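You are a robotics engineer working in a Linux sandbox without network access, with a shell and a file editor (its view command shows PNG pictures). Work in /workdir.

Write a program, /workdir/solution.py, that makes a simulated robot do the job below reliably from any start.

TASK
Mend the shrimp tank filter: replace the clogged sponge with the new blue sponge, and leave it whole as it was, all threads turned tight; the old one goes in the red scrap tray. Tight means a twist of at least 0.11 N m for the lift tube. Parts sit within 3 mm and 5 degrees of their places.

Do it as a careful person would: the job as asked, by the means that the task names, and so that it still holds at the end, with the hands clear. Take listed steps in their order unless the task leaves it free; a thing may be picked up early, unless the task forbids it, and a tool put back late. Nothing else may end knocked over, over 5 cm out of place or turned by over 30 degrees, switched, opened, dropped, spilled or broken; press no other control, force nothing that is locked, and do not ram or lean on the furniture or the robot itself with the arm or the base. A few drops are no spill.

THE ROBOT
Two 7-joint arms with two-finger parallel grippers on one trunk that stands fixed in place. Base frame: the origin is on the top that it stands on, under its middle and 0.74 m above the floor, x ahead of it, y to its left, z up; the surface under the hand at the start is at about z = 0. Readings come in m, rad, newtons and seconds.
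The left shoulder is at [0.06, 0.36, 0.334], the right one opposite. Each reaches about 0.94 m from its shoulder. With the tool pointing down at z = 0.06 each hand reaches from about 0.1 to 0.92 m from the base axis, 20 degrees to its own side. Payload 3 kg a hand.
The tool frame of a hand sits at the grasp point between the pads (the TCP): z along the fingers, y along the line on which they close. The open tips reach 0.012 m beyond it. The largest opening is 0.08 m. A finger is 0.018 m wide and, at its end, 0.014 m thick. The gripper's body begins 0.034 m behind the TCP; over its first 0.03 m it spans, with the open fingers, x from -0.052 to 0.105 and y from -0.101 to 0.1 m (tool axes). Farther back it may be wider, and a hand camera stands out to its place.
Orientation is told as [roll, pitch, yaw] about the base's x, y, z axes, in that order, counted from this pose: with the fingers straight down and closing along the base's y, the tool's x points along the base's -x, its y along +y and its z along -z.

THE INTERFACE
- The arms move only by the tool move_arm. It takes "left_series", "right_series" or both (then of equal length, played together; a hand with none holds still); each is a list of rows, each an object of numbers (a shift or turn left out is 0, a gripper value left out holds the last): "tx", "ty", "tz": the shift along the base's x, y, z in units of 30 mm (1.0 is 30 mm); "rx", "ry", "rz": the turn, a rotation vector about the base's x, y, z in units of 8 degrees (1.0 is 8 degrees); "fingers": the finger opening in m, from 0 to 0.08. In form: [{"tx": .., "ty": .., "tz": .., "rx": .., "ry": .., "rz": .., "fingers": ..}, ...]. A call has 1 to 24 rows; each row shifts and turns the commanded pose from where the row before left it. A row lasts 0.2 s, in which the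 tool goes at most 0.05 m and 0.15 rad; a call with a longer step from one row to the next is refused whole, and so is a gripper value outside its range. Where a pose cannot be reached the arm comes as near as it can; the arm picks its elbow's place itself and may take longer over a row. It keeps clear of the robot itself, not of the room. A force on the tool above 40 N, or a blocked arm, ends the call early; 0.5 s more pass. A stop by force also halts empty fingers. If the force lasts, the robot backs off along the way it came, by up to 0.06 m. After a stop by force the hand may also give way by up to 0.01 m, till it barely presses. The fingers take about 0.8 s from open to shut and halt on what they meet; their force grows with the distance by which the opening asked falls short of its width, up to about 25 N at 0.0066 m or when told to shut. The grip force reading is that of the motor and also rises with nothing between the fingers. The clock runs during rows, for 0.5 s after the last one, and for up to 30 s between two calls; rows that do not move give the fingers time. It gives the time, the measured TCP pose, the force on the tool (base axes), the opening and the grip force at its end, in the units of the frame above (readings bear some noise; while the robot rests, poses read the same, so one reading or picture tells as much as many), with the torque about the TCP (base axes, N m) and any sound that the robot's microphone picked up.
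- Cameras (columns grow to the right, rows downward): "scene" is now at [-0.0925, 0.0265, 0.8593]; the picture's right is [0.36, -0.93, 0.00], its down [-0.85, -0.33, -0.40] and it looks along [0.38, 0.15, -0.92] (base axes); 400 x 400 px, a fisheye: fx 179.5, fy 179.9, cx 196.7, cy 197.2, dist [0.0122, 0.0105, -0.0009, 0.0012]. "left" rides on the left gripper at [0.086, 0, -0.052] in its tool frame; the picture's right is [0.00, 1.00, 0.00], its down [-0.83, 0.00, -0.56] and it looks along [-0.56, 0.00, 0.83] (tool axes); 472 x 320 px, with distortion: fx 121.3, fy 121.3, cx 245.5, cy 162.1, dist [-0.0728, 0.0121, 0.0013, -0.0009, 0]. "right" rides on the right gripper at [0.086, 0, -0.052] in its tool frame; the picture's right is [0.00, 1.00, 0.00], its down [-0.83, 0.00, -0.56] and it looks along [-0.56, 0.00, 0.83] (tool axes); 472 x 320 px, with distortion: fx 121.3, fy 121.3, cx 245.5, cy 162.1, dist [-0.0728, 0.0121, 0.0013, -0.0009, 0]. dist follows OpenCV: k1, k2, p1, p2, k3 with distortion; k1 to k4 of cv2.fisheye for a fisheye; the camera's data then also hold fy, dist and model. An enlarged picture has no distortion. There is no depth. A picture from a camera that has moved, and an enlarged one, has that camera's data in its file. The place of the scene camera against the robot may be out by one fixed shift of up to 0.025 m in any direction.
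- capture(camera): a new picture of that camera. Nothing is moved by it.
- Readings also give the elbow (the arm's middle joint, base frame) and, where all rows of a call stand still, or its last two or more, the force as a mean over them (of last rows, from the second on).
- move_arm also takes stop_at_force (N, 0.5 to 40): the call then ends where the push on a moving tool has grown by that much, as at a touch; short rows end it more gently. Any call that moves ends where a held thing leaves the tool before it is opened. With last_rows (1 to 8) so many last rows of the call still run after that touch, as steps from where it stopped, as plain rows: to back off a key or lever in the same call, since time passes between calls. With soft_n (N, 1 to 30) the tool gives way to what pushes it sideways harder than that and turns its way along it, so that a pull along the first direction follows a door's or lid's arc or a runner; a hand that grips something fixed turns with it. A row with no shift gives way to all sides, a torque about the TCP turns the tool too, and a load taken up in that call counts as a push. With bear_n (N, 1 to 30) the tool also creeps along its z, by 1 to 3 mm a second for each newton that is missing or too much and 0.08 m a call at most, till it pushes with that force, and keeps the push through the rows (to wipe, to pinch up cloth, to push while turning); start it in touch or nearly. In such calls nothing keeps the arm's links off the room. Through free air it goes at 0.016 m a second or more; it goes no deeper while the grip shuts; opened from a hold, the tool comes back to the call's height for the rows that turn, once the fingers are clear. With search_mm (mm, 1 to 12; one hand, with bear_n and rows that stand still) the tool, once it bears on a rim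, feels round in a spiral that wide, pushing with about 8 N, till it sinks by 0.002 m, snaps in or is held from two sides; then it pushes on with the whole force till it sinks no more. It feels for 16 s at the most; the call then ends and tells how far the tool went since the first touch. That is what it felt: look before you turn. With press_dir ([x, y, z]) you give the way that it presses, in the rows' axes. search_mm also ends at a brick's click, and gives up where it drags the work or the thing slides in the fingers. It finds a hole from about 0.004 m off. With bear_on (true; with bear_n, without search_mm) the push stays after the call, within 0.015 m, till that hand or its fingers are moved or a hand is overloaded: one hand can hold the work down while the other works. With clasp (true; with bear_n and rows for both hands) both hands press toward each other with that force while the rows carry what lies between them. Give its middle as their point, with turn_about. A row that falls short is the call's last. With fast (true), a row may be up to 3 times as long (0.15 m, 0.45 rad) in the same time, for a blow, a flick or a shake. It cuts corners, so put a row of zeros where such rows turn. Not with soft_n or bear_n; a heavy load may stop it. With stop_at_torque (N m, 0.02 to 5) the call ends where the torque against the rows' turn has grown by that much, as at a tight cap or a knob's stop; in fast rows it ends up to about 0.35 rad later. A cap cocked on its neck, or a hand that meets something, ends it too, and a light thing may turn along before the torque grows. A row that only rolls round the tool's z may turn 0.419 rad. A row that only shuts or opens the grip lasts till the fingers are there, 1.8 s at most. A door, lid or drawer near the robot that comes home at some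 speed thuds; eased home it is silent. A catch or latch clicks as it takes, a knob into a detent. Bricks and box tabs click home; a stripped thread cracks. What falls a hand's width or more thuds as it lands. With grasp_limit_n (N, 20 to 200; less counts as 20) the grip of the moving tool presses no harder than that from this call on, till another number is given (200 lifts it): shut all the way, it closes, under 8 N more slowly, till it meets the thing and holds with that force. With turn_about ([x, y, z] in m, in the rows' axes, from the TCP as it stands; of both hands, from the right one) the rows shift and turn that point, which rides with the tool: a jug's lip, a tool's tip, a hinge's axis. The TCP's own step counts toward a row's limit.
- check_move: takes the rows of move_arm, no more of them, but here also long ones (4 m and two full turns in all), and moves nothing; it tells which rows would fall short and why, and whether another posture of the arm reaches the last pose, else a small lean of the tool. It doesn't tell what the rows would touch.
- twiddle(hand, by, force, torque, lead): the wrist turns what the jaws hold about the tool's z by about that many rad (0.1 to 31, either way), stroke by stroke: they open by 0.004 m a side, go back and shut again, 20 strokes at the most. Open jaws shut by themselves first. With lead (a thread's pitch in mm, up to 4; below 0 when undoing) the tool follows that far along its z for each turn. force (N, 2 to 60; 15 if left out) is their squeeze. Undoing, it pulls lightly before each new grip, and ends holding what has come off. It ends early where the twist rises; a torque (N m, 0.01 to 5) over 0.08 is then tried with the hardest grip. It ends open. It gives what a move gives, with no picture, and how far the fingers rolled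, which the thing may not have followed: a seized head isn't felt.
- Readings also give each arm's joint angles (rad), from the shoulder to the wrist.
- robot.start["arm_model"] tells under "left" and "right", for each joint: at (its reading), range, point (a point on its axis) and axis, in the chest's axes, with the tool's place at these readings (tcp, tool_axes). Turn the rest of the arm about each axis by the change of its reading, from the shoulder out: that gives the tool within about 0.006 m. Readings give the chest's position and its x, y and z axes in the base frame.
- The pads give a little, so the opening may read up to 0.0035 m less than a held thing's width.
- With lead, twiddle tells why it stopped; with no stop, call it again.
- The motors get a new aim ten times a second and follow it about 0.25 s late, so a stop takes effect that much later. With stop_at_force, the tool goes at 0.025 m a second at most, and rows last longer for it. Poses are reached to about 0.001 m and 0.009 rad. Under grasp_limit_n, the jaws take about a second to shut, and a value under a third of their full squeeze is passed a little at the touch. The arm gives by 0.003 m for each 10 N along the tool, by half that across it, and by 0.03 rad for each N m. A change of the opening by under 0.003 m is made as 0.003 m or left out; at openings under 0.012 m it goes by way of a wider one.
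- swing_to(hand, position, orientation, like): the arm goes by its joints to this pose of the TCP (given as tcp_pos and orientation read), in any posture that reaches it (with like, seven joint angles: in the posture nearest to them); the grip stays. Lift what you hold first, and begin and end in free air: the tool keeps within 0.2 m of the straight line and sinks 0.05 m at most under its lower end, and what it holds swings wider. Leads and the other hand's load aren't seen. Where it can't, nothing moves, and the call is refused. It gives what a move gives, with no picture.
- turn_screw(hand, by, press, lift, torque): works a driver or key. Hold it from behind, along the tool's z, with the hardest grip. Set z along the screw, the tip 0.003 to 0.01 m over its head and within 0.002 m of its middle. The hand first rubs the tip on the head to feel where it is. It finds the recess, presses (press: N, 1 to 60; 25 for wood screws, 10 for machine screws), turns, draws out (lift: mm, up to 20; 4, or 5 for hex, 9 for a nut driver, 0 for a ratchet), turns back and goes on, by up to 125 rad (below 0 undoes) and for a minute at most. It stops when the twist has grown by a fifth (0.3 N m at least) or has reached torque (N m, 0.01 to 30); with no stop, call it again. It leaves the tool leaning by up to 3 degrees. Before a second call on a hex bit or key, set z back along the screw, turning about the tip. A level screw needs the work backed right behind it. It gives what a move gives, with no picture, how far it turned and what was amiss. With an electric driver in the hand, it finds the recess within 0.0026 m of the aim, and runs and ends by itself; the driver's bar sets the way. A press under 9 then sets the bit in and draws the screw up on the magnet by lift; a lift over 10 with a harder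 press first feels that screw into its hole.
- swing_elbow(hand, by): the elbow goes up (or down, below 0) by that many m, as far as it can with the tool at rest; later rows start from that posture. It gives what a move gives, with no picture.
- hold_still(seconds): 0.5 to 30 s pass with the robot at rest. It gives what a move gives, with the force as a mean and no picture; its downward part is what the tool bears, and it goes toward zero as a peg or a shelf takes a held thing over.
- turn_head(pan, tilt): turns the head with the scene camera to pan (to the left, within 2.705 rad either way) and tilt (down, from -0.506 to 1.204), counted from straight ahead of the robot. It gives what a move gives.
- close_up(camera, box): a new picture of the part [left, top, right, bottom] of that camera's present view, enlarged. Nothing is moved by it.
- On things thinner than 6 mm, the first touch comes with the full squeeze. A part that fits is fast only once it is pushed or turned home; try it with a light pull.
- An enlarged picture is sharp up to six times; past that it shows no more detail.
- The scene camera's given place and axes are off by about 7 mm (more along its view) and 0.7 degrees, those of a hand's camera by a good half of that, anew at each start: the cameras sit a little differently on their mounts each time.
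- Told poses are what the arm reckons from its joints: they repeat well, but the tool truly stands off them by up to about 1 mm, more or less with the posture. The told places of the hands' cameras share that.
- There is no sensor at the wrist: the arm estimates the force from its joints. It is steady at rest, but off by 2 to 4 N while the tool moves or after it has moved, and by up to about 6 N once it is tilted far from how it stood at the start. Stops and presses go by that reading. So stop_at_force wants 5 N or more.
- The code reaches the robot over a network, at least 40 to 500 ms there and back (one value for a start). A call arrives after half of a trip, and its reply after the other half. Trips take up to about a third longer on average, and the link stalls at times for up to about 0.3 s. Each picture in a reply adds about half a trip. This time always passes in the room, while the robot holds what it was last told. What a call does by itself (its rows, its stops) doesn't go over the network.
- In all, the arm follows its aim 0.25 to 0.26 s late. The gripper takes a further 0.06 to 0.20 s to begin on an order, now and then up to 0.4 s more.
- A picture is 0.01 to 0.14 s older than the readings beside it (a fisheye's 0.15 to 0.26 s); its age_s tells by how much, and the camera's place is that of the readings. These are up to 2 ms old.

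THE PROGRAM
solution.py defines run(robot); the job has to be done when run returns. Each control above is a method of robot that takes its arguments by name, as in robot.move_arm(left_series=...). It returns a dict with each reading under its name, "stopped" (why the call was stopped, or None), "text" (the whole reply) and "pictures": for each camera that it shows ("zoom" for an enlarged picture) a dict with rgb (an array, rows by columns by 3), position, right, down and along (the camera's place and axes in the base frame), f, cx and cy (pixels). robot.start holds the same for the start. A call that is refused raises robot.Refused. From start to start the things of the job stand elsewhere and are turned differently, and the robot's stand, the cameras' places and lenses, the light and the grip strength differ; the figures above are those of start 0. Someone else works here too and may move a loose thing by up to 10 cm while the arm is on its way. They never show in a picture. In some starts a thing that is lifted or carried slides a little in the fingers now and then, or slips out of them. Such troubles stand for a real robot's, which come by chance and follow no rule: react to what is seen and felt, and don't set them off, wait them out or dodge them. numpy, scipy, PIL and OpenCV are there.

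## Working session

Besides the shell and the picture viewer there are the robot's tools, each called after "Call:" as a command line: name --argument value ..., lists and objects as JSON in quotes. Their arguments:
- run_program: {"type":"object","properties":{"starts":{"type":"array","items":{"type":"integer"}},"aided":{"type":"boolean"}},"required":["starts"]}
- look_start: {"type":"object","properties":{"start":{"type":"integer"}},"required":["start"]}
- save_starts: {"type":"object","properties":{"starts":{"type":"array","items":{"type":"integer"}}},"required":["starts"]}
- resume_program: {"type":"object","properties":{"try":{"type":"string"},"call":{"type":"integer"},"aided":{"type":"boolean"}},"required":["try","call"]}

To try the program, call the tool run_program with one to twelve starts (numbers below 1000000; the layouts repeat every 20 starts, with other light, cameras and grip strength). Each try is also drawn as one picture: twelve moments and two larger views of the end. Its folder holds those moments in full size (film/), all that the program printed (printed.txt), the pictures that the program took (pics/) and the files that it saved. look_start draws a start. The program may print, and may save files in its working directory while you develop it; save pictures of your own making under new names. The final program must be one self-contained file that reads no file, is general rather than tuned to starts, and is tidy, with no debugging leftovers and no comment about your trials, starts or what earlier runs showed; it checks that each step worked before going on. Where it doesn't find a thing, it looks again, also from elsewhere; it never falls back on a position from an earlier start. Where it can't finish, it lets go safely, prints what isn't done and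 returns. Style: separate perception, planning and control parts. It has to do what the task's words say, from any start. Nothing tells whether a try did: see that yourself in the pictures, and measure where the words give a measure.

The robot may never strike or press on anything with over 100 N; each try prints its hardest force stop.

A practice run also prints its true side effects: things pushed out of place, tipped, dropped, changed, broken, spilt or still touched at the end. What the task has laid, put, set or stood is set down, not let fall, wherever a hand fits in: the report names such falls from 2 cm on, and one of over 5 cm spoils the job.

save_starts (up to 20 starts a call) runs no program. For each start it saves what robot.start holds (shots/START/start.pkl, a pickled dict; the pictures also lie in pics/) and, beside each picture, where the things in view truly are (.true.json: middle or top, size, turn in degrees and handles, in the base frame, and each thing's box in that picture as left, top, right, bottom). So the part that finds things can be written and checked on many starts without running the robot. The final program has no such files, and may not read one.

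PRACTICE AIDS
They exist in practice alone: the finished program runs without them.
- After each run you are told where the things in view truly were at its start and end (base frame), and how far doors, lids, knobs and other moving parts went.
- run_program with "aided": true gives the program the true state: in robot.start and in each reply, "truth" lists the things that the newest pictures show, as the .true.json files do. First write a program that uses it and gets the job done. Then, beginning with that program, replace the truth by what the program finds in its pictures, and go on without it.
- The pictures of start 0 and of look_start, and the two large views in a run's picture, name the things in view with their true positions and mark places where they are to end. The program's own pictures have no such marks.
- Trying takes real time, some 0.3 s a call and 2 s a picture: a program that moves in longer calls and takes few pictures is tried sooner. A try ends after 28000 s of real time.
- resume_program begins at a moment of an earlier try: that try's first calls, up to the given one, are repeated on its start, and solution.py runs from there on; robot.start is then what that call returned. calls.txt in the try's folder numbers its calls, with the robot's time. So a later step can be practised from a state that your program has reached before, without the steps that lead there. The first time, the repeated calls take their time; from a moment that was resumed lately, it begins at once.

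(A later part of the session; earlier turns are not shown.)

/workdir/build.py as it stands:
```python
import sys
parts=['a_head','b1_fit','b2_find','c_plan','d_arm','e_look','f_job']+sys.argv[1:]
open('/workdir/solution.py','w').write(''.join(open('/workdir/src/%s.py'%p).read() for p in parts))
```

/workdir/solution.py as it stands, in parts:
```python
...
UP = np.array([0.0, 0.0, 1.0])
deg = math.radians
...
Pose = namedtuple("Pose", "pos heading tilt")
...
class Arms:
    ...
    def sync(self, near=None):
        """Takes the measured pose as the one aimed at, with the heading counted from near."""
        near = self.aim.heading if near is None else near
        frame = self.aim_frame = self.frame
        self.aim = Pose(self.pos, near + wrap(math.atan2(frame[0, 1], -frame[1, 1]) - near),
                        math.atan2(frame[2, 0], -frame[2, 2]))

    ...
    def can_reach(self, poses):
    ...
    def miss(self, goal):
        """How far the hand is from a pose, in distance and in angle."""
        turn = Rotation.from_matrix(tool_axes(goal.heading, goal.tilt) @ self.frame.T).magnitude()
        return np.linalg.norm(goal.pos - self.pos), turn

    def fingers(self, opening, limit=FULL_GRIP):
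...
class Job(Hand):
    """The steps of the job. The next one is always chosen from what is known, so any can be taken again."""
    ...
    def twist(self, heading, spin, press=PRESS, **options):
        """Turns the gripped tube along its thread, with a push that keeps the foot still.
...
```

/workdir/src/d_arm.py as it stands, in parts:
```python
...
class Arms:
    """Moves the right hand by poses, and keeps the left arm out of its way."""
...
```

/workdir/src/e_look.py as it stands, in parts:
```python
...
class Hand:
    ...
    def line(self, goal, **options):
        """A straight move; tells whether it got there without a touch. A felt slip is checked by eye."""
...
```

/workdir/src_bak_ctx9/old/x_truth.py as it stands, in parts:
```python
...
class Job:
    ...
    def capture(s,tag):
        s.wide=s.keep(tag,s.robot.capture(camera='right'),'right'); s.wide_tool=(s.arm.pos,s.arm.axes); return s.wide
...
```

```bash
cd /workdir && cat src/f_job.py
```

```text
PRESS = 0.0085  # aiming this far into the tube pushes the foot on the table with about 15 N, so that it cannot turn
SEAT_PRESS = 0.012  # the same near the seat, where the twist is greatest: about 20 N
SPREAD = 0.28  # the share of that by which the pushing arm strays outward
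SOFT_GRIP = 22  # N: with this grip the fingers slip on the tube at about 0.25 N m, twice the twist that is asked
STALL_TORQUE = 0.25
TUBE_CLEAR = 0.04
NUDGES = [np.zeros(3)] + [r * level(a) for r, count in ((0.0008, 5), (0.0016, 9), (0.0026, 7))
                          for a in np.linspace(0, 2 * math.pi, count, endpoint=False)]


class Job(Hand):
    """The steps of the job. The next one is always chosen from what is known, so any can be taken again."""

    def __init__(self, robot):
        super().__init__(robot)
        self.robot = robot
        self.far_views = []
        self.calibrated = False
        self.twists = None
        self.cocked = False
        self.checked = False

    def next_step(self):
        world, hold = self.world, self.world.hold
        if not world.mapped:
            return self.survey
        if not self.all_found():
            return self.search
        if not self.calibrated:
            return self.calibrate
        if hold and hold.part is OLD:
            return self.scrap
        if hold:
            due = world.scrapped() and world.fits_next(hold.part)
            return self.mount if due and fit_for_stem(world, hold) else self.park
        if TUBE in world.stack and (OLD in world.stack or self.cocked):
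            return self.unscrew
        if UPTURNED in world.stack:
            return self.turn_over
        if world.next_to_take():
            return partial(self.take, world.next_to_take())
        if not world.tight:
            return self.tighten
        return None if self.checked else self.inspect

    # ---- getting to know the scene

    def survey(self):
        world, arms = self.world, self.arms
        arms.draw_in_left(world.left_shoulder)
        arms.stow_left(deg(-40))
        for k, pose in enumerate(LOOKOUTS + FURTHER_LOOKOUTS):
            if (k < len(LOOKOUTS) or not self.all_found()) and self.visit(pose):
                wide = self.eye.wide()
                world.table.add(wide)
                self.spot_missing(wide)
                if world.filter is not None:
                    view, match = self.match_filter(world.filter, 0.016)
                    if match.score > GOOD_MATCH:
                        self.far_views.append(view)
        if not self.all_found():
            raise Setback("not everything is to be seen")
        world.draw_map()
        away = world.filter - world.left_shoulder
        arms.stow_left(math.atan2(away[1], away[0]))

    def search(self):
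        world = self.world
        self.rise(max(0.0, 0.25 - self.arms.pos[2]), speed=0.12)
        bearing = world.bearing(world.filter)
        about = [Pose(world.filter + UP * 0.23, bearing + deg(turn), 0.0) for turn in (100, 190, 280)]
        for pose in [self.arms.aim, *about, *LOOKOUTS, *FURTHER_LOOKOUTS]:
            if self.visit(pose):
                wide = self.eye.wide()
                self.revise(wide)
                self.spot_missing(wide)
                if not world.filter_moved:
                    for part in world.missing():
                        self.spot_on_stem(sides_of(part), wide)
                if self.all_found():
                    self.demand = SURE_MATCH
                    return
        self.demand = CLEAR_MATCH
        raise Setback("not everything is to be seen")

    def calibrate(self):
        """Looks at the filter from all round, to learn how the camera sits on the hand."""
        world = self.world
        low, high = self.twist_range()
        views = []
        for heading in (high, (low + high) / 2, low):
            if not self.visit(Pose(world.filter + UP * 0.225, heading, 0.0)):
                raise Setback("there is no way round the filter")
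            world.table.add(self.eye.wide())
            views.append(self.eye.close(world.filter_bodies(), 0.012))
        mount, matches = fit_mount(views + self.far_views, world.filter_bodies())
        if min(match.score for match in matches[:3]) < GOOD_MATCH:
            world.filter_moved, self.far_views = True, []
            raise Setback("the views of the filter do not agree")
        self.eye.mount, world.filter, self.calibrated = mount, matches[2].body.pos * [1, 1, 0], True
        for wide, _ in world.table.layers[::-1]:
            wide.seat_camera(mount)
            world.tray = world.table.find_tray(wide) or world.tray
        world.draw_map()

    def twist_range(self):
        """The least and the greatest heading between which the hand can turn the tube."""
        world = self.world
        if self.twists is None or span(self.twists[0], world.filter) > 0.012:
            tried = world.bearing(world.filter) + np.radians(np.arange(95, 346, 10))
            poses = [placing(usual_hold(TUBE), world.filter + UP * TUBE.seat, heading) for heading in tried]
            labels, count = ndimage.label([
                world.clearance(placed_points(hand_points(TUBE.grip.wide), pose), (FOOT,)) > 0.003
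                and self.route(raised(pose, 0.06), [pose]) is not None for pose in poses])
            run = tried[labels == np.bincount(labels[labels > 0]).argmax()] if count else []
            if len(run) < 5:
                raise Setback("there is no room to turn the tube")
            self.twists = world.filter, run[0] + deg(5), run[-1] - deg(5)
        return self.twists[1:]

    # ---- the thread

    def measure_tube(self):
        """Measures where the stem is and how far up its thread the tube stands."""
        world = self.world
        match = self.match_on_stem(self.check_filter(), TUBE, TUBE.seat + world.tube_rise)
        if match.score < GOOD_MATCH:
            world.stack.remove(TUBE)
            raise Setback("the tube is not on the stem")
        world.tube_rise = match.body.pos[2] - TUBE.seat

    def grip_tube(self, heading, limit=FULL_GRIP):
        """Takes a new grip on the tube, true to the stem's axis."""
        world, arms = self.world, self.arms

        def pose():
            return placing(usual_hold(TUBE), world.filter + UP * (TUBE.seat + world.tube_rise), heading)

        if np.linalg.norm(arms.pos - pose().pos) > 0.008:
            if not self.visit(raised(pose(), 0.055)):
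                raise Setback("there is no way to the tube")
            arms.fingers(TUBE.grip.wide)
            self.measure_tube()
            self.go(raised(pose(), 0.055))
            self.lower(pose())
        else:
            self.go(pose()._replace(heading=arms.aim.heading))
            self.go(pose(), spin=1.9)
        self.measure_tube()
        if span(arms.pos, world.filter) > 0.0006:
            self.go(pose(), within=0.0007)
        arms.fingers(0.0, limit)
        if not self.jaws_fit(TUBE):
            raise Setback("the fingers have missed the tube")

    def twist(self, heading, spin, press=PRESS, **options):
        """Turns the gripped tube along its thread, with a push that keeps the foot still.

        Tells whether it was stopped, and how far the push has slid the fingers down the tube.
        """
        world, arms = self.world, self.arms
        hold, start, height = world.hold or usual_hold(TUBE), arms.aim, arms.pos[2]
        foot = start.pos + tool_axes(start.heading, start.tilt) @ hold.offset
        foot = foot - press * (UP + SPREAD * level(world.bearing(world.filter)))
        path = np.linspace(start.heading, heading, 2 + int(abs(heading - start.heading) / spin / ROW_TIME))
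        poses = [placing(hold, foot + UP * THREAD_LEAD * (h - start.heading), h) for h in path]
        stop = arms.line(poses[0], speed=0.025) or arms.play(poses[1:], **options)
        if not stop:
            arms.line(poses[-1]._replace(pos=arms.pos + UP * 0.0003))
        travel = THREAD_LEAD * (arms.aim.heading - start.heading)
        world.tube_rise = np.clip(world.tube_rise + travel, -0.001, THREAD_LENGTH)
        return bool(stop), height + travel - arms.pos[2]

    def let_go_of_tube(self):
        self.arms.fingers(TUBE_CLEAR, self.arms.limit)
        self.arms.sync()
        self.world.hold = None

    def unscrew(self):
        world, arms = self.world, self.arms
        low, high = self.twist_range()
        world.tight = False
        needed = (THREAD_LENGTH - world.tube_rise) / THREAD_LEAD + deg(100)
        for stroke in range(1, math.ceil((needed + deg(1000)) / (high - low)) + 1):
            self.grip_tube(low)
            load = arms.weigh()
            stopped, _ = self.twist(high, 1.2)
            if not stopped and stroke * (high - low) > needed and self.tube_comes_off(load):
                return
            self.let_go_of_tube()
        raise Setback("the tube does not come off")

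    def tube_comes_off(self, load):
        """Pulls lightly, and goes on to lift the tube if the filter neither weighs on it nor comes along."""
        world, arms = self.world, self.arms
        start = arms.aim
        arms.line(raised(start, 0.004), speed=0.01)
        if arms.weigh() > load - 4.0:
            arms.line(raised(start, 0.012), speed=0.02)
            world.stack.remove(TUBE)
            world.hold = usual_hold(TUBE)
            bodies = world.filter_bodies()
            view = self.eye.close(bodies, 0.006)
            down, up = (fit_level(view, moved(bodies, UP * lift), 0.003, self.held()) for lift in (0.0, 0.010))
            if down.score > up.score:
                self.cocked = False
                self.lift_clear()
                return True
            world.stack.append(TUBE)
        arms.line(start, speed=0.01)
        return False

    def screw_on(self, low):
        """One stroke down the thread.

        Tells whether the tube has come to stand so fast that the fingers slip on it, and whether it did so at once.
        """
        world, arms = self.world, self.arms
        lowest, slips = arms.pos[2] - 0.007, []
        while arms.aim.heading > low + deg(3) and arms.pos[2] > lowest:
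            free = max(deg(40), (world.tube_rise - 0.0012) / THREAD_LEAD)
            press = PRESS / 2 if world.hold else PRESS if world.tube_rise > 0.002 else SEAT_PRESS
            stopped, slid = self.twist(max(low, arms.aim.heading - free), 0.65, press, stop_at_torque=STALL_TORQUE)
            slips.append(slid > (0.0007 if stopped else 0.0015))
            if (stopped or slips[-1]) and not world.hold:
                if sum(slips) > 1:
                    return True, slips[0]
                if arms.aim.heading < low + deg(15):
                    break
                if self.twist(arms.aim.heading - deg(20), 0.4, press)[1] > 0.0009:
                    return True, slips[0]
            elif stopped:
                break
        return False, False

    def tighten(self):
        """Screws the tube down, stroke by stroke, until it is seen to be seated and a new grip turns it no further."""
        world, arms = self.world, self.arms
        low, high = self.twist_range()
        idle, stalls = 0.0, 0
        for _ in range(8 + math.ceil(deg(2500) / (high - low))):
            if not world.hold:
                self.grip_tube(high, SOFT_GRIP)
            before, start = world.tube_rise, arms.aim.heading
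            stalled, at_once = self.screw_on(low)
            stalls += stalled
            swept = start - arms.aim.heading
            self.let_go_of_tube()
            self.measure_tube()
            idle = idle + swept if before - world.tube_rise < 0.4 * swept * THREAD_LEAD else 0.0
            fast = (at_once and stalls > 1) or stalls > 3
            if world.tube_rise < 0.003 and (fast or idle > deg(600)):
                world.tight = True
                self.rise(0.055)
                return
            if fast or idle > deg(700):
                break
        self.cocked = True
        raise Setback("the tube does not run down its thread")

    # ---- taking and leaving

    def lower(self, pose):
        if not self.line(pose, stop_at_force=8):
            self.world.blocked.append(pose)
            raise Setback("the hand met something on its way down")
        self.go(pose)

    def touch_down(self, pose):
        """Lowers the held part, gently at the last, until it rests at about this pose."""
        if not self.line(raised(pose, 0.004), stop_at_force=8) and self.arms.pos[2] > pose.pos[2] + 0.008:
            raise Setback(f"the {self.world.hold.part.name} met something on its way down")
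        self.line(raised(pose, -0.001 if self.world.hold.part.soft else -0.002), speed=0.005, stop_at_force=6)

    def release(self, rise):
        part, self.world.hold = self.world.hold.part, None
        self.arms.fingers(release_opening(part))
        self.rise(rise)

    def lift_clear(self):
        """Lifts the held part clear of the stem or the table, and sees that it is still there."""
        for _ in range(3):
            (body,) = self.held()
            floor = STEM_TOP + 0.01 if span(body.pos, self.world.filter) < 0.03 else 0.02
            short = floor - hull_points(body)[:, 2].min()
            if short > 0:
                self.rise(short, speed=0.04)
            self.check_hold()
            if short < 0.003:
                return

    def measure(self, part, reach, shaded=False):
        """Looks where exactly a part is. In the hand's shadow it may be enough to see that its place is not bare."""
        world, body = self.world, self.world.body_of(part)
        if part in world.stack:
            self.check_filter()
            return
        if world.on_stem(body.pos):
            side, match = part, self.match_on_stem(self.eye.close([body], reach), part, body.pos[2])
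        else:
            side, match = self.match_part(part, middle(part, body), reach)
        if shaded and match.score < GOOD_MATCH:
            self.review()
            return
        del world.loose[part]
        if match.score < GOOD_MATCH:
            raise Setback(f"the {part.name} is not where it was")
        world.loose[side] = match.body
        if side is not part:
            raise Setback(f"the {part.name} lies the other way up")

    def close_in(self, part, options, opening):
        """Brings the open jaws round a part, by eye, and tells whether there was a way."""
        world, body = self.world, self.world.body_of(part)
        on_stem = world.on_stem(body.pos)
        rise = max(0.05, STEM_TOP + 0.01 - body.pos[2]) if on_stem else 0.05
        poses = rank_poses(world, options, closing_points(opening), rise, (part, FOOT) if on_stem else (part,))
        pose = self.approach(poses, rise, opening)
        if pose is None:
            return False
        self.arms.fingers(opening)
        self.review()
        for height, reach in [(rise, 0.014)] + [(0.0, 0.008)] * (not on_stem):
            self.measure(part, reach, shaded=not height)
            last, body = body, world.body_of(part)
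            shift, alike = middle(part, body) - middle(part, last), body.axes[:, 2] @ last.axes[:, 2]
            if np.linalg.norm(shift) > reach or (abs(alike) if part.soft else alike) < math.cos(deg(12)):
                raise Setback(f"the {part.name} has moved")
            if height or span(shift, 0) > 0.002:
                pose = pose._replace(pos=pose.pos + shift * [1, 1, 0])
                self.go(raised(pose, height), within=0.0008)
                self.lower(pose)
        return True

    def take(self, part):
        """Picks a part up. If it is hemmed in, it or else a neighbour is first moved away."""
        world, body = self.world, self.world.body_of(part)
        if world.on_stem(body.pos):
            if self.pick_up(part):
                return
        elif any(self.pick_up(other) or self.drag_clear(other) for other in [part, *world.neighbours(part)]):
            return
        elif part is OLD and world.in_tray(middle(part, body)):
            world.laid_in_tray = True
            return
        else:
            world.forget(part)
        raise Setback(f"there is no way to the {part.name}")

    def pick_up(self, part):
        """Takes a part so that it can be stood upright, and tells whether there was a way."""
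        world, arms, body = self.world, self.arms, self.world.body_of(part)
        on_stem = world.on_stem(body.pos)
        options = [option for hold in holds_for(part, on_stem) for option in upright_options(world, hold, body.pos)]
        if lean_of(body) > UPRIGHT or not self.close_in(part, options, part.grip.wide):
            if on_stem or not self.close_in(part, stand_up_options(world, part, body), part.grip.wide):
                return False
        if part.soft and on_stem:
            arms.pinch(SLIDING_GRIP)
        else:
            arms.fingers(part.grip.shut if part.soft else 0.0)
        hold = hold_of(part, world.body_of(part), arms.pos, arms.frame)
        world.forget(part)
        if not (part.soft or self.jaws_fit(part)):
            raise Setback(f"the fingers have missed the {part.name}")
        world.hold = hold
        if part.soft and on_stem:
            self.draw_off(arms.aim)
        self.lift_clear()
        return True

    def drag_clear(self, part):
        """Moves a part in whatever grip can be had to a place with more room, and tells whether there was a way."""
        world, arms = self.world, self.arms
        if not self.close_in(part, dragging_options(world, part, world.loose[part]), 0.08):
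            return False
        arms.fingers(0.0, SOFT_GRIP)
        depth = max(0.017, arms.pos[2] - hull_points(world.loose[part])[:, 2].min())
        world.cramped.append(arms.pos)
        world.forget(part)
        self.rise(0.04)
        pose = self.hover_over_free_spot(Hold(part, -depth * arms.frame[2], arms.aim.tilt), 0.08)
        self.line(pose, stop_at_force=6)
        arms.fingers(0.08)
        self.rise(0.05)
        return True

    def turn_over(self):
        """Takes the upturned plate off the stem from the side, so that the hand can swing it nearly right way up."""
        world, arms = self.world, self.arms
        self.take(UPTURNED)
        world.hold = hold_of(PLATE, upended(UPTURNED, self.held()[0], PLATE.shape), arms.pos, arms.frame)

    def draw_off(self, start):
        """Draws a sponge up the shank in a grip too light to clamp it there, and takes it firmly on the shoulder."""
        world, arms, part = self.world, self.arms, self.world.hold.part
        for _ in range(4):
            short = SHOULDER + 0.011 - self.held()[0].pos[2]
            if arms.squeeze > CLAMPING:
                break
            if short < 0.009:
                drawn = arms.aim
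                self.line(on_shoulder(world, drawn.heading), speed=0.02)
                arms.fingers(part.grip.shut)
                self.line(drawn, speed=0.02)
                if arms.squeeze < CLAMPING:
                    return
                break
            self.line(raised(arms.aim, short), speed=0.08)
            self.check_hold()
        arms.line(start, stop_at_force=8)
        world.hold = None
        raise Setback(f"the {part.name} clings to the stem")

    def set_down(self, pose):
        """Sets the held part down from where it hovers over a pose, and sees where it has come to stand."""
        world, part = self.world, self.world.hold.part
        spot = held_body(resting_hold(world.hold), pose.pos, tool_axes(pose.heading, pose.tilt)).pos
        self.review()
        self.check_hold()
        pose = placing(resting_hold(world.hold), spot, pose.heading)
        upright = abs(pose.tilt - world.hold.tilt) < deg(20)
        self.go(raised(pose, max(0.01, self.arms.pos[2] - pose.pos[2])))
        self.touch_down(pose)
        self.release(0.05)
        if part is OLD:
            world.laid_in_tray = world.in_tray(spot)
        if upright:
            world.loose[part] = standing(part.shape, spot)
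            self.measure(part, 0.008)

    def hover_over_free_spot(self, hold, opening):
        for spot in free_spots(self.world, hold.part):
            poses = rank_poses(self.world, upright_options(self.world, hold, spot), self.cloud(opening), 0.03)
            pose = self.approach(poses, 0.03, opening)
            if pose is not None:
                return pose
        raise Setback(f"there is no place for the {hold.part.name}")

    def park(self):
        hold = resting_hold(self.world.hold)
        self.set_down(self.hover_over_free_spot(hold, release_opening(hold.part)))

    def scrap(self):
        world, opening = self.world, release_opening(OLD)
        poses = rank_poses(world, tray_options(world, resting_hold(world.hold)), self.cloud(opening), 0.0, least=0.001)
        pose = self.approach(poses, 0.045)
        if pose is not None:
            self.set_down(pose)
        elif abs(world.hold.tilt) > deg(25):
            self.park()
        else:
            raise Setback("there is no way into the tray")

    def feel_down(self, heading, top, bottom):
        """Takes the held part's underside down the stem between two heights, trying round about if it catches."""
        world = self.world
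        for nudge in NUDGES:
            self.go(placing(world.hold, world.filter + nudge + UP * top, heading), within=0.0007, speed=0.02)
            goal = placing(world.hold, world.filter + nudge + UP * bottom, heading)
            free = self.line(goal, speed=0.01, stop_at_force=6)
            if world.hold.part.soft or not free:
                self.check_hold()
            if free and self.held()[0].pos[2] < bottom + 0.0035:
                return nudge
            self.rise(max(0.0, top - self.held()[0].pos[2]), speed=0.02)
            if not fit_for_stem(world, world.hold):
                break
        raise Setback(f"the {world.hold.part.name} does not go on the stem")

    def lead_down(self, heading):
        """Eases the grip on a sponge while it rests on the stem's shoulder, and wiggles it on and down the shank."""
        world, arms, hold = self.world, self.arms, self.world.hold
        arms.line(on_shoulder(world, heading), speed=0.02)
        arms.fingers(SLIDING_GRIP)
        sway = 0.0012 * level(heading + math.pi / 2)
        arms.play([placing(hold, world.filter + sway * math.sin(k * math.pi / 2) + UP * (SHOULDER - 0.001 * k), heading)
                   for k in range(9)])
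        match = self.match_hold()
        if match.score > GOOD_MATCH + 0.05 and match.body.pos[2] < SHOULDER - 0.003 and arms.squeeze < CLAMPING:
            seat = placing(hold, world.filter + UP * hold.part.seat, heading)
            for _ in range(3):
                if arms.line(seat, stop_at_force=8) != "slip":
                    break

    def mount(self):
        world, arms, part = self.world, self.arms, self.world.hold.part
        above = STEM_TOP + 0.008
        rise = above - part.seat
        options = upright_options(world, world.hold, world.filter + UP * part.seat)
        if part is TUBE:
            options = [(placing(world.hold, world.filter + UP * part.seat, self.twist_range()[1]), 0.0)]
        poses = rank_poses(world, options, hand_points(release_opening(part)), rise, (FOOT,))
        pose = next((p for p in varied(poses) if self.route(raised(p, rise), [p]) is not None), None)
        if pose is None:
            raise Setback(f"there is no way to the stem for the {part.name}")
        hover = raised(pose, rise)
        sidesteps = [0.06 * level(pose.heading + deg(a)) for a in (180, 135, 225, 90, 270)] if part.soft else []
        if not any(self.visit(hover._replace(pos=hover.pos + step)) for step in sidesteps + [np.zeros(3)]):
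            raise Setback(f"there is no way to the stem for the {part.name}")
        self.check_hold()
        self.review()
        self.check_filter()
        if not self.visit(placing(world.hold, world.filter + UP * above, pose.heading)):
            raise Setback(f"there is no way to the stem for the {part.name}")
        self.check_hold()
        if not fit_for_stem(world, world.hold):
            return
        if part is TUBE:
            nudge = self.feel_down(pose.heading, above, STEM_TOP - 0.0025)
            self.touch_down(placing(world.hold, world.filter + nudge + UP * (part.seat + THREAD_LENGTH), pose.heading))
            world.stack.append(TUBE)
            world.tube_rise = THREAD_LENGTH
            return self.tighten()
        if part.soft:
            self.feel_down(pose.heading, above, SHOULDER + 0.006)
            self.lead_down(pose.heading)
        else:
            nudge = self.feel_down(pose.heading, above, SHOULDER - 0.007)
            self.touch_down(placing(world.hold, world.filter + nudge + UP * part.seat, pose.heading))
        self.release(max(0.03, pose.pos[2] + rise - arms.pos[2]))
        self.spot_on_stem([part])
        if part not in world.stack:
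            raise Setback(f"the {part.name} is not in its place")

    # ---- the end, and setbacks

    def inspect(self):
        """Stands clear, and sees that the filter is whole and the clogged sponge still in the tray."""
        if not any(self.visit(pose) for pose in LOOKOUTS):
            raise Setback("there is no way to stand clear")
        self.review()
        self.check_filter()
        self.checked = True

    def back_off(self):
        """After a setback: frees the hand and lifts it to where it can look about."""
        world, arms = self.world, self.arms
        arms.sync()
        if world.hold and (world.hold.part in world.stack or (world.hold.part.soft and arms.squeeze > CLAMPING)):
            world.hold = None
        if world.hold:
            self.lift_clear()
            return
        arms.fingers(min(0.08, max(0.05, arms.opening + 0.016)))
        near_filter = world.filter is not None and span(arms.pos, world.filter) < 0.06
        self.rise(max(0.0, (0.225 if near_filter else 0.11) - arms.pos[2]))

    def undone(self):
        world = self.world
        left = [] if world.scrapped() else ["the clogged sponge is not in the scrap tray"]
        left += [f"the {part.name} is not in its place" for part in REBUILT if part not in world.stack]
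        return left + ([] if world.tight else ["the lift tube is not tightened over the new sponge"])

    def give_up(self):
        """Leaves nothing in the hand."""
        try:
            self.back_off()
            if self.world.hold:
                self.park()
        except (Setback, self.robot.Refused):
            self.arms.sync()
            if self.world.hold:
                self.arms.line(raised(self.arms.aim, 0.002 - hull_points(self.held()[0])[:, 2].min()), stop_at_force=6)
                self.arms.fingers(0.08)
                self.arms.line(raised(self.arms.aim, 0.08))

    def do(self):
        setbacks, shaken = Counter(), False
        for _ in range(200):
            step = self.back_off if shaken else self.next_step()
            if step is None or max(setbacks.values(), default=0) > 8:
                break
            try:
                step()
                shaken = False
            except (Setback, self.robot.Refused) as setback:
                print(f"Setback: {setback}.")
                setbacks[str(setback)] += 1
                shaken = True
        if self.undone():
            self.give_up()
            print("Not done: " + "; ".join(self.undone()) + ".")
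        else:
            print("The filter is mended and the clogged sponge is in the scrap tray.")


def run(robot):
    Job(robot).do()
```

```bash
cd /workdir && cat src/a_head.py && sed -n 395,468p runs/060_start107/calls.txt | awk '{printf "%s:%s:%s  ", $1,$2,$4} END{print ""}'
```

```text
"""Mends the shrimp tank filter with the right arm.

The lift tube is unscrewed, the top plate and the white sponge are laid aside, the clogged sponge goes
into the scrap tray, and the filter is built up again round the blue sponge and screwed tight.
Everything is found with the right hand's camera. Lengths are in m, angles in rad, in the base frame.
"""
import math
from collections import Counter, namedtuple
from functools import partial
from itertools import islice

import cv2
import numpy as np
from scipy import ndimage
from scipy.optimize import least_squares
from scipy.spatial.transform import Rotation

# ======================================================================================
# The things and the hand
# ======================================================================================

UP = np.array([0.0, 0.0, 1.0])
deg = math.radians

# A turned shape about its z axis. Solids are (bore, radius, bottom, top), rims (radius, height).
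Shape = namedtuple("Shape", "solids rims")
# How a part is taken: the TCP's height over its underside and distance short of its axis, the hand's
# tilt, the opening to come with, and the opening while it is carried.
Grip = namedtuple("Grip", "height short tilt wide shut")
# A part of the filter; seat is the height of its underside when it is in its place.
Part = namedtuple("Part", "name colour radius height seat soft shape grip")
# A shape in the room: the middle of its underside, and its axes as columns.
Body = namedtuple("Body", "shape pos axes")
# The hand: the TCP, the azimuth of the tool's x, and the fingers' tilt from straight down toward it.
Pose = namedtuple("Pose", "pos heading tilt")
# The scrap tray: its middle on the table and the azimuth of its long side.
Tray = namedtuple("Tray", "pos azimuth")

BORE = 0.009
STEM_TOP = 0.136
SHOULDER = 0.120
THREAD_LEAD = 0.003 / (2 * math.pi)
THREAD_LENGTH = 0.009
TRAY_HALF = np.array([0.07, 0.06])
TRAY_RIM, TRAY_FLOOR = 0.03, 0.004
SLIDING_GRIP = 0.0506  # the opening that holds a sponge without clamping it on the stem


def sponge(name, colour, height, seat, grip_height):
    low, high = 0.001, height - 0.001
    shape = Shape(((BORE, 0.028, low, high),), ((0.028, low), (0.028, high), (BORE, 0.0), (BORE, height)))
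    return Part(name, colour, 0.028, height, seat, True, shape, Grip(grip_height, 0.003, deg(45), 0.08, 0.046))


OLD = sponge("clogged sponge", "brown", 0.036, 0.044, 0.021)
NEW = sponge("blue sponge", "blue", 0.036, 0.044, 0.021)
WHITE = sponge("white sponge", "white", 0.026, 0.080, 0.018)
PLATE = Part("top plate", "dark", 0.028, 0.016, 0.106, False,
             Shape(((BORE, 0.028, 0.0, 0.004), (BORE, 0.015, 0.004, 0.016)),
                   ((0.028, 0.0), (0.028, 0.004), (0.015, 0.016), (BORE, 0.016))),
             Grip(0.0185, 0.0, 0.0, 0.06, 0.029))
UPTURNED = PLATE._replace(shape=Shape(((BORE, 0.015, 0.0, 0.012), (BORE, 0.028, 0.012, 0.016)),
                                      ((0.015, 0.0), (0.028, 0.012), (0.028, 0.016), (BORE, 0.016))),
                          grip=Grip(0.019, 0.0, 0.0, 0.08, 0.055))
TUBE = Part("lift tube", "green", 0.016, 0.070, 0.122, False,
            Shape(((0.0, 0.016, 0.0, 0.0175), (0.0, 0.0105, 0.0175, 0.070)),
                  ((0.016, 0.0), (0.016, 0.0175), (0.0105, 0.070), (0.0075, 0.070))),
            Grip(0.048, 0.0, 0.0, 0.05, 0.020))
FOOT = Shape(((0.0, 0.0575, 0.004, 0.0065), (0.0, 0.028, 0.020, 0.040), (0.0, 0.008, 0.040, SHOULDER),
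              (0.0, 0.0057, SHOULDER, 0.135)),
             ((0.0575, 0.0065), (0.028, 0.040), (0.008, SHOULDER), (0.0051, STEM_TOP)))
REBUILT = (NEW, WHITE, PLATE, TUBE)


class Setback(Exception):
    """A step went wrong in a way that a new look and a new attempt may mend."""


def sides_of(part):
    """The ways up in which a part may be found, as far as they differ."""
    return (PLATE, UPTURNED) if part in (PLATE, UPTURNED) else (part,)


def wrap(angle):
    return (angle + math.pi) % (2 * math.pi) - math.pi


def level(azimuth):
    return np.array([math.cos(azimuth), math.sin(azimuth), 0.0])


def turned(rotvec):
    return Rotation.from_rotvec(rotvec).as_matrix()


def span(a, b):
    """The distance between points as seen from above."""
    return np.linalg.norm((np.asarray(a) - b)[..., :2], axis=-1)


def tool_axes(heading, tilt):
    x = math.cos(tilt) * level(heading) + math.sin(tilt) * UP
    z = math.sin(tilt) * level(heading) - math.cos(tilt) * UP
    return np.column_stack([x, np.cross(z, x), z])


def standing(shape, pos):
    return Body(shape, np.asarray(pos, float), np.eye(3))


def middle(part, body):
    return body.pos + body.axes[:, 2] * part.height / 2


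def upended(part, body, shape):
    """The same body, described from its other end."""
    return Body(shape, body.pos + body.axes[:, 2] * part.height, body.axes * [-1, 1, -1])


def lean_of(body):
    return math.acos(np.clip(body.axes[2, 2], -1, 1))


def hull_points(body):
    """Points all round the outside of a body."""
    a = np.linspace(0, 2 * math.pi, 16, endpoint=False)
    rings = [np.c_[r * np.cos(a), r * np.sin(a), np.full(len(a), z)]
             for _, r, bottom, top in body.shape.solids for z in (bottom, (bottom + top) / 2, top)]
    return body.pos + np.vstack(rings) @ body.axes.T


def beyond_rim(tray, points):
    """How far outside the tray's rim points lie, as seen from above."""
    sides = np.column_stack([level(tray.azimuth), level(tray.azimuth + math.pi / 2)])
    return (np.abs((points - tray.pos) @ sides) - TRAY_HALF).max(-1)


def hand_boxes(opening):
    """Boxes round the fingers, palm, camera and wrist, as x, y and z ranges in the tool frame."""
    half = opening / 2
    boxes = []
    for side in (-1, 1):
        boxes.append(((-0.009, 0.009), sorted((side * half, side * (half + 0.014))), (-0.010, 0.012)))
        boxes.append(((-0.011, 0.011), sorted((side * half, side * (half + 0.028))), (-0.034, -0.010)))
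    boxes += [((-0.020, 0.020), (-0.103, 0.103), (-0.060, -0.034)),
              ((-0.030, 0.030), (-0.103, 0.103), (-0.100, -0.060)),
              ((-0.052, -0.028), (-0.017, 0.017), (-0.085, -0.047)),
              ((0.020, 0.073), (-0.015, 0.015), (-0.085, -0.060)),
              ((0.073, 0.108), (-0.022, 0.022), (-0.085, -0.049)),
              ((-0.046, 0.046), (-0.090, 0.090), (-0.140, -0.100)),
              ((-0.060, 0.060), (-0.060, 0.060), (-0.270, -0.140))]
    return np.array(boxes)

395:392.4:move_arm  396:393.1:move_arm  397:400.9:move_arm  398:404.1:move_arm  399:404.8:move_arm  400:405.8:move_arm  401:405.9:close_up  402:406.7:move_arm  403:410.2:move_arm  404:410.3:close_up  405:412.1:move_arm  406:413.2:move_arm  407:419.0:move_arm  408:421.7:move_arm  409:422.5:move_arm  410:423.4:move_arm  411:423.5:close_up  412:424.4:move_arm  413:427.8:move_arm  414:427.8:close_up  415:429.7:move_arm  416:430.7:move_arm  417:440.0:move_arm  418:442.4:move_arm  419:443.1:move_arm  420:444.1:move_arm  421:444.1:close_up  422:445.0:move_arm  423:448.2:move_arm  424:448.3:close_up  425:449.2:move_arm  426:449.9:move_arm  427:450.7:move_arm  428:451.4:move_arm  429:453.6:move_arm  430:454.7:move_arm  431:460.5:move_arm  432:463.1:move_arm  433:464.0:move_arm  434:465.4:move_arm  435:465.4:close_up  436:466.3:move_arm  437:469.6:move_arm  438:469.7:close_up  439:471.6:move_arm  440:472.7:move_arm  441:475.1:move_arm  442:475.9:move_arm  443:477.6:move_arm  444:479.2:move_arm  445:479.9:move_arm  446:481.1:move_arm  447:481.2:close_up  448:482.0:move_arm  449:483.8:move_arm  450:483.9:close_up  451:484.7:move_arm  452:485.5:move_arm  453:487.1:move_arm  454:488.2:move_arm  455:490.0:move_arm  456:490.7:move_arm  457:491.9:move_arm  458:493.5:move_arm  459:494.2:move_arm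  460:495.2:move_arm  461:495.2:close_up  462:495.4:check_move  463:497.4:move_arm  464:497.5:check_move  465:502.8:move_arm  466:504.8:move_arm  467:504.9:capture  468:505.0:close_up  
```

```bash
cd /workdir && cat > src/x_rig.py <<'E'


class Rig:
    def __init__(self, robot):
        self.robot = robot
        self.job = Job(robot)
        self.a = a = self.job.arms
        foot, tube = self.truth()
        self.c = c = np.array(foot['centre']) * [1, 1, 0]
        self.job.world.filter = c
        self.job.world.tube_rise = 0.001
        self.bearing = math.atan2(c[1] + 0.36, c[0] - 0.06)
        a.sync(self.bearing + math.pi)
        a.fingers(0.05, 40)
        for rel in (200, 170, 140, 240, 120):
            self.h = h = self.bearing + deg(rel)
            above, at = Pose(c + UP * 0.26, h, 0.0), Pose(c + UP * 0.17, h, 0.0)
            if a.can_reach([above, at, at._replace(heading=h - deg(70))]):
                break
        a.line(above); a.sync(); a.line(above)
        for _ in range(4):
            stop = a.line(at, speed=0.05, stop_at_force=10); a.sync()
            if not stop:
                break
        a.line(at)
        if a.miss(at)[0] > 0.004:
            raise RuntimeError('VOID')

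    def truth(self):
        t = {x['name']: x for x in self.robot.capture(camera='right')['truth']}
        return t['sponge filter foot'], t['lift tube']

    def state(self):
        f, t = self.truth()
        return np.array([f['yaw'], t['yaw'] - f['yaw'], 1000 * t['centre'][2]])

    def since(self, s):
        n = self.state(); d = n - s
        d[:2] = (d[:2] + 180) % 360 - 180
        return n, 'foot %+.0f thread %+.0f' % tuple(d[:2])

    def regrip(self, limit):
        a = self.a
        a.fingers(0.04, a.limit); a.sync()
        self.c = self.job.world.filter = np.array(self.truth()[0]['centre']) * [1, 1, 0]
        at = Pose(self.c + UP * 0.17, self.h, 0.0)
        a.line(at._replace(heading=a.aim.heading)); a.line(at, spin=1.5); a.sync(); a.line(at)
        a.fingers(0.0, limit)
E
cat > src/x_exp.py <<'E'


def run(robot):
    r = Rig(robot); a, job = r.a, r.job
    s = r.state(); print('phase', s.round(1))
    for limit, press in ((22, 0.012), (22, 0.0085), (30, 0.012), (40, 0.012), (22, 0.012), (22, 0.0085), (30, 0.012), (40, 0.012), (22, 0.0085), (40, 0.012)):
        r.regrip(limit); s = r.state(); sq = a.squeeze
        out = []
        for turn, spin, opt in ((40, 0.65, dict(stop_at_torque=0.25)), (20, 0.4, {})):
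            h0 = a.aim.heading
            stopped, slid = job.twist(a.aim.heading - deg(turn), spin, press, **opt)
            s, text = r.since(s)
            out.append('hand %+.0f %s slid %.1f %s' % (math.degrees(a.aim.heading - h0), text, slid * 1000, 'STOP' if stopped else ''))
        print('grip %d (%.0f) press %.1f:' % (limit, sq, press * 1000), ' | '.join(out), '| phase %.0f z %.1f' % ((s[1] + 180) % 360 - 180, s[2]))
E
python3 build.py x_rig x_exp && python3 -c "import ast;ast.parse(open('solution.py').read())" && sed -n '/^class Hand/,/def cloud/p' src/e_look.py | head -40
```

```text
class Hand:
    """Safe moves of the right hand, and the looks that keep the world's picture true."""

    def __init__(self, robot):
        self.arms = Arms(robot)
        self.eye = Eye(robot, self.arms)
        self.world = World(robot.start)
        self.demand = SURE_MATCH

    # ---- moving

    def cloud(self, opening=None):
```

Call:
resume_program --try "060_start107" --call 466 --aided true

```text
start 107: the program crashed; ended at 505 s after 0 calls; force stops 0; side effects: none; picture: runs/062_start107/film.png
truly, at the start (base frame, m): sponge filter foot middle [0.303, 0.168, 0.068], turned -113.0 degrees; filter stone basket middle [0.303, 0.168, 0.032], turned -113.0 degrees; blue sponge middle [0.252, -0.001, 0.018], turned -67.0 degrees; white sponge middle [0.303, 0.168, 0.093], turned -113.0 degrees; filter top plate middle [0.303, 0.168, 0.114], turned -113.0 degrees; lift tube middle [0.303, 0.168, 0.157], turned -113.0 degrees; clogged sponge middle [0.303, 0.168, 0.062], turned -113.0 degrees; filter scrap top [0.522, -0.07, 0.004], turned -39.0 degrees; sponge filter leaflet middle [0.416, 0.407, 0.133], turned -30.0 degrees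; red scrap tray middle [0.522, -0.07, 0.015], turned -39.0 degrees
truly, at the end (base frame, m): sponge filter foot middle [0.304, 0.168, 0.068], turned -113.0 degrees; blue sponge middle [0.304, 0.168, 0.062], turned -57.0 degrees; filter top plate middle [0.304, 0.168, 0.114], turned -140.0 degrees; lift tube middle [0.304, 0.168, 0.157], turned 6.0 degrees; clogged sponge middle [0.521, -0.068, 0.022], turned -108.0 degrees; filter scrap top [0.523, -0.07, 0.004], turned -39.0 degrees; sponge filter leaflet middle [0.416, 0.407, 0.133], turned -30.0 degrees; red scrap tray middle [0.523, -0.07, 0.015], turned -39.0 degrees
Traceback (most recent call last):
  File "solution.py", line 1975, in run
    r = Rig(robot); a, job = r.a, r.job
  File "solution.py", line 1929, in __init__
    self.job = Job(robot)
               ~~~^^^^^^^
  File "solution.py", line 1349, in __init__
    super().__init__(robot)
    ~~~~~~~~~~~~~~~~^^^^^^^
  File "solution.py", line 1118, in __init__
    self.eye = Eye(robot, self.arms)
               ~~~^^^^^^^^^^^^^^^^^^
  File "solution.py", line 1082, in __init__
    self.first = self.view(robot.start["pictures"]["right"])
                           ~~~~~~~~~~~~~~~~~~~~~~~^^^^^^^^^
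KeyError: 'right'
```

```bash
cd /workdir && sed -n '/^class World/,/def /p' src/c_plan.py && sed -n '/^class World/,/def bearing/p' src/c_plan.py | sed -n 3,32p && python3 - <<'E'
s=open('src/x_rig.py').read()
s=s.replace("""        self.job = Job(robot)
""","""        self.job = Job.__new__(Job)
        self.job.arms = Arms(robot)
        self.job.world = type('W', (), dict(hold=None, bearing=lambda w, p: math.atan2(p[1] + 0.36, p[0] - 0.06)))()
""")
open('src/x_rig.py','w').write(s)
E
python3 build.py x_rig x_exp
```

```text
class World:
    """What is known of where everything is."""

    def __init__(self, start):

    def __init__(self, start):
        self.left_shoulder, self.right_shoulder = (
            np.add(start["chest position"], start["arm_model"][side]["point"][0]) for side in ("left", "right"))
        self.table = Table()
        self.mapped = False
        self.filter = None
        self.filter_moved = True
        self.tray = None
        self.stack = [OLD, WHITE, PLATE, TUBE]
        self.loose = {}
        self.cramped = []
        self.blocked = []
        self.hold = None
        self.laid_in_tray = False
        self.tube_rise = 0.0
        self.tight = False

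    def filter_bodies(self, pos=None):
        pos = self.filter if pos is None else pos
        return [standing(FOOT, pos)] + [standing(part.shape, pos + UP * (part.seat + self.tube_rise * (part is TUBE)))
                                        for part in self.stack]

    def bodies(self, without=()):
        """The filter and the loose parts."""
        fitted = [] if self.filter is None or FOOT in without else self.filter_bodies()
        return fitted + [body for part, body in self.loose.items() if part not in without]

    def draw_map(self):
        covered = [(self.filter, 0.07), (self.tray.pos, 0.085)] + [(body.pos, 0.04) for body in self.loose.values()]
```

Call:
resume_program --try "060_start107" --call 466 --aided true

```text
start 107: the program ran to its end; ended at 630 s after 149 calls; force stops 0; side effects: filter tube is still touched; picture: runs/063_start107/film.png
truly, at the start (base frame, m): sponge filter foot middle [0.303, 0.168, 0.068], turned -113.0 degrees; filter stone basket middle [0.303, 0.168, 0.032], turned -113.0 degrees; blue sponge middle [0.252, -0.001, 0.018], turned -67.0 degrees; white sponge middle [0.303, 0.168, 0.093], turned -113.0 degrees; filter top plate middle [0.303, 0.168, 0.114], turned -113.0 degrees; lift tube middle [0.303, 0.168, 0.157], turned -113.0 degrees; clogged sponge middle [0.303, 0.168, 0.062], turned -113.0 degrees; filter scrap top [0.522, -0.07, 0.004], turned -39.0 degrees; sponge filter leaflet middle [0.416, 0.407, 0.133], turned -30.0 degrees; red scrap tray middle [0.522, -0.07, 0.015], turned -39.0 degrees
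truly, at the end (base frame, m): sponge filter foot middle [0.299, 0.156, 0.068], turned -107.0 degrees; filter stone basket middle [0.299, 0.156, 0.032], turned -107.0 degrees; blue sponge middle [0.3, 0.157, 0.062], turned -50.0 degrees; white sponge middle [0.3, 0.157, 0.093], turned -113.0 degrees; filter top plate middle [0.3, 0.157, 0.114], turned -134.0 degrees; lift tube middle [0.299, 0.157, 0.157], turned -61.0 degrees; clogged sponge middle [0.521, -0.068, 0.022], turned -108.0 degrees; filter scrap top [0.523, -0.07, 0.004], turned -39.0 degrees; sponge filter leaflet middle [0.416, 0.407, 0.133], turned -30.0 degrees; red scrap tray middle [0.523, -0.07, 0.015], turned -39.0 degrees
phase [-113.  119.  157.]
grip 22 (19) press 12.0: hand -40 foot +0 thread -40 slid 1.8  | hand -20 foot +0 thread -20 slid -0.4  | phase 59 z 157.0
grip 22 (20) press 8.5: hand -20 foot +1 thread -10 slid 1.3 STOP | hand -20 foot +0 thread -2 slid 1.4  | phase 47 z 157.0
grip 30 (32) press 12.0: hand -3 foot +1 thread +2 slid 0.4 STOP | hand -20 foot +0 thread -2 slid 1.8  | phase 47 z 156.0
grip 40 (37) press 12.0: hand -2 foot +1 thread +2 slid 0.5 STOP | hand -20 foot +0 thread -2 slid 1.2  | phase 47 z 156.0
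grip 22 (19) press 12.0: hand -10 foot +0 thread +2 slid 3.8 STOP | hand -20 foot +0 thread -3 slid 2.1  | phase 46 z 157.0
grip 22 (19) press 8.5: hand -8 foot -1 thread +3 slid 2.0 STOP | hand -20 foot +0 thread -3 slid 0.8  | phase 47 z 157.0
grip 30 (30) press 12.0: hand -4 foot +1 thread +4 slid 1.0 STOP | hand -20 foot -1 thread -2 slid 1.1  | phase 48 z 157.0
grip 40 (38) press 12.0: hand -4 foot +2 thread +0 slid 0.6 STOP | hand -20 foot -1 thread -1 slid 1.3  | phase 47 z 156.0
grip 22 (19) press 8.5: hand -8 foot +2 thread +2 slid 1.4 STOP | hand -20 foot -1 thread -2 slid 1.0  | phase 47 z 157.0
grip 40 (38) press 12.0: hand -2 foot +2 thread +3 slid 0.9 STOP | hand -20 foot +0 thread -4 slid 0.7  | phase 46 z 157.0
```

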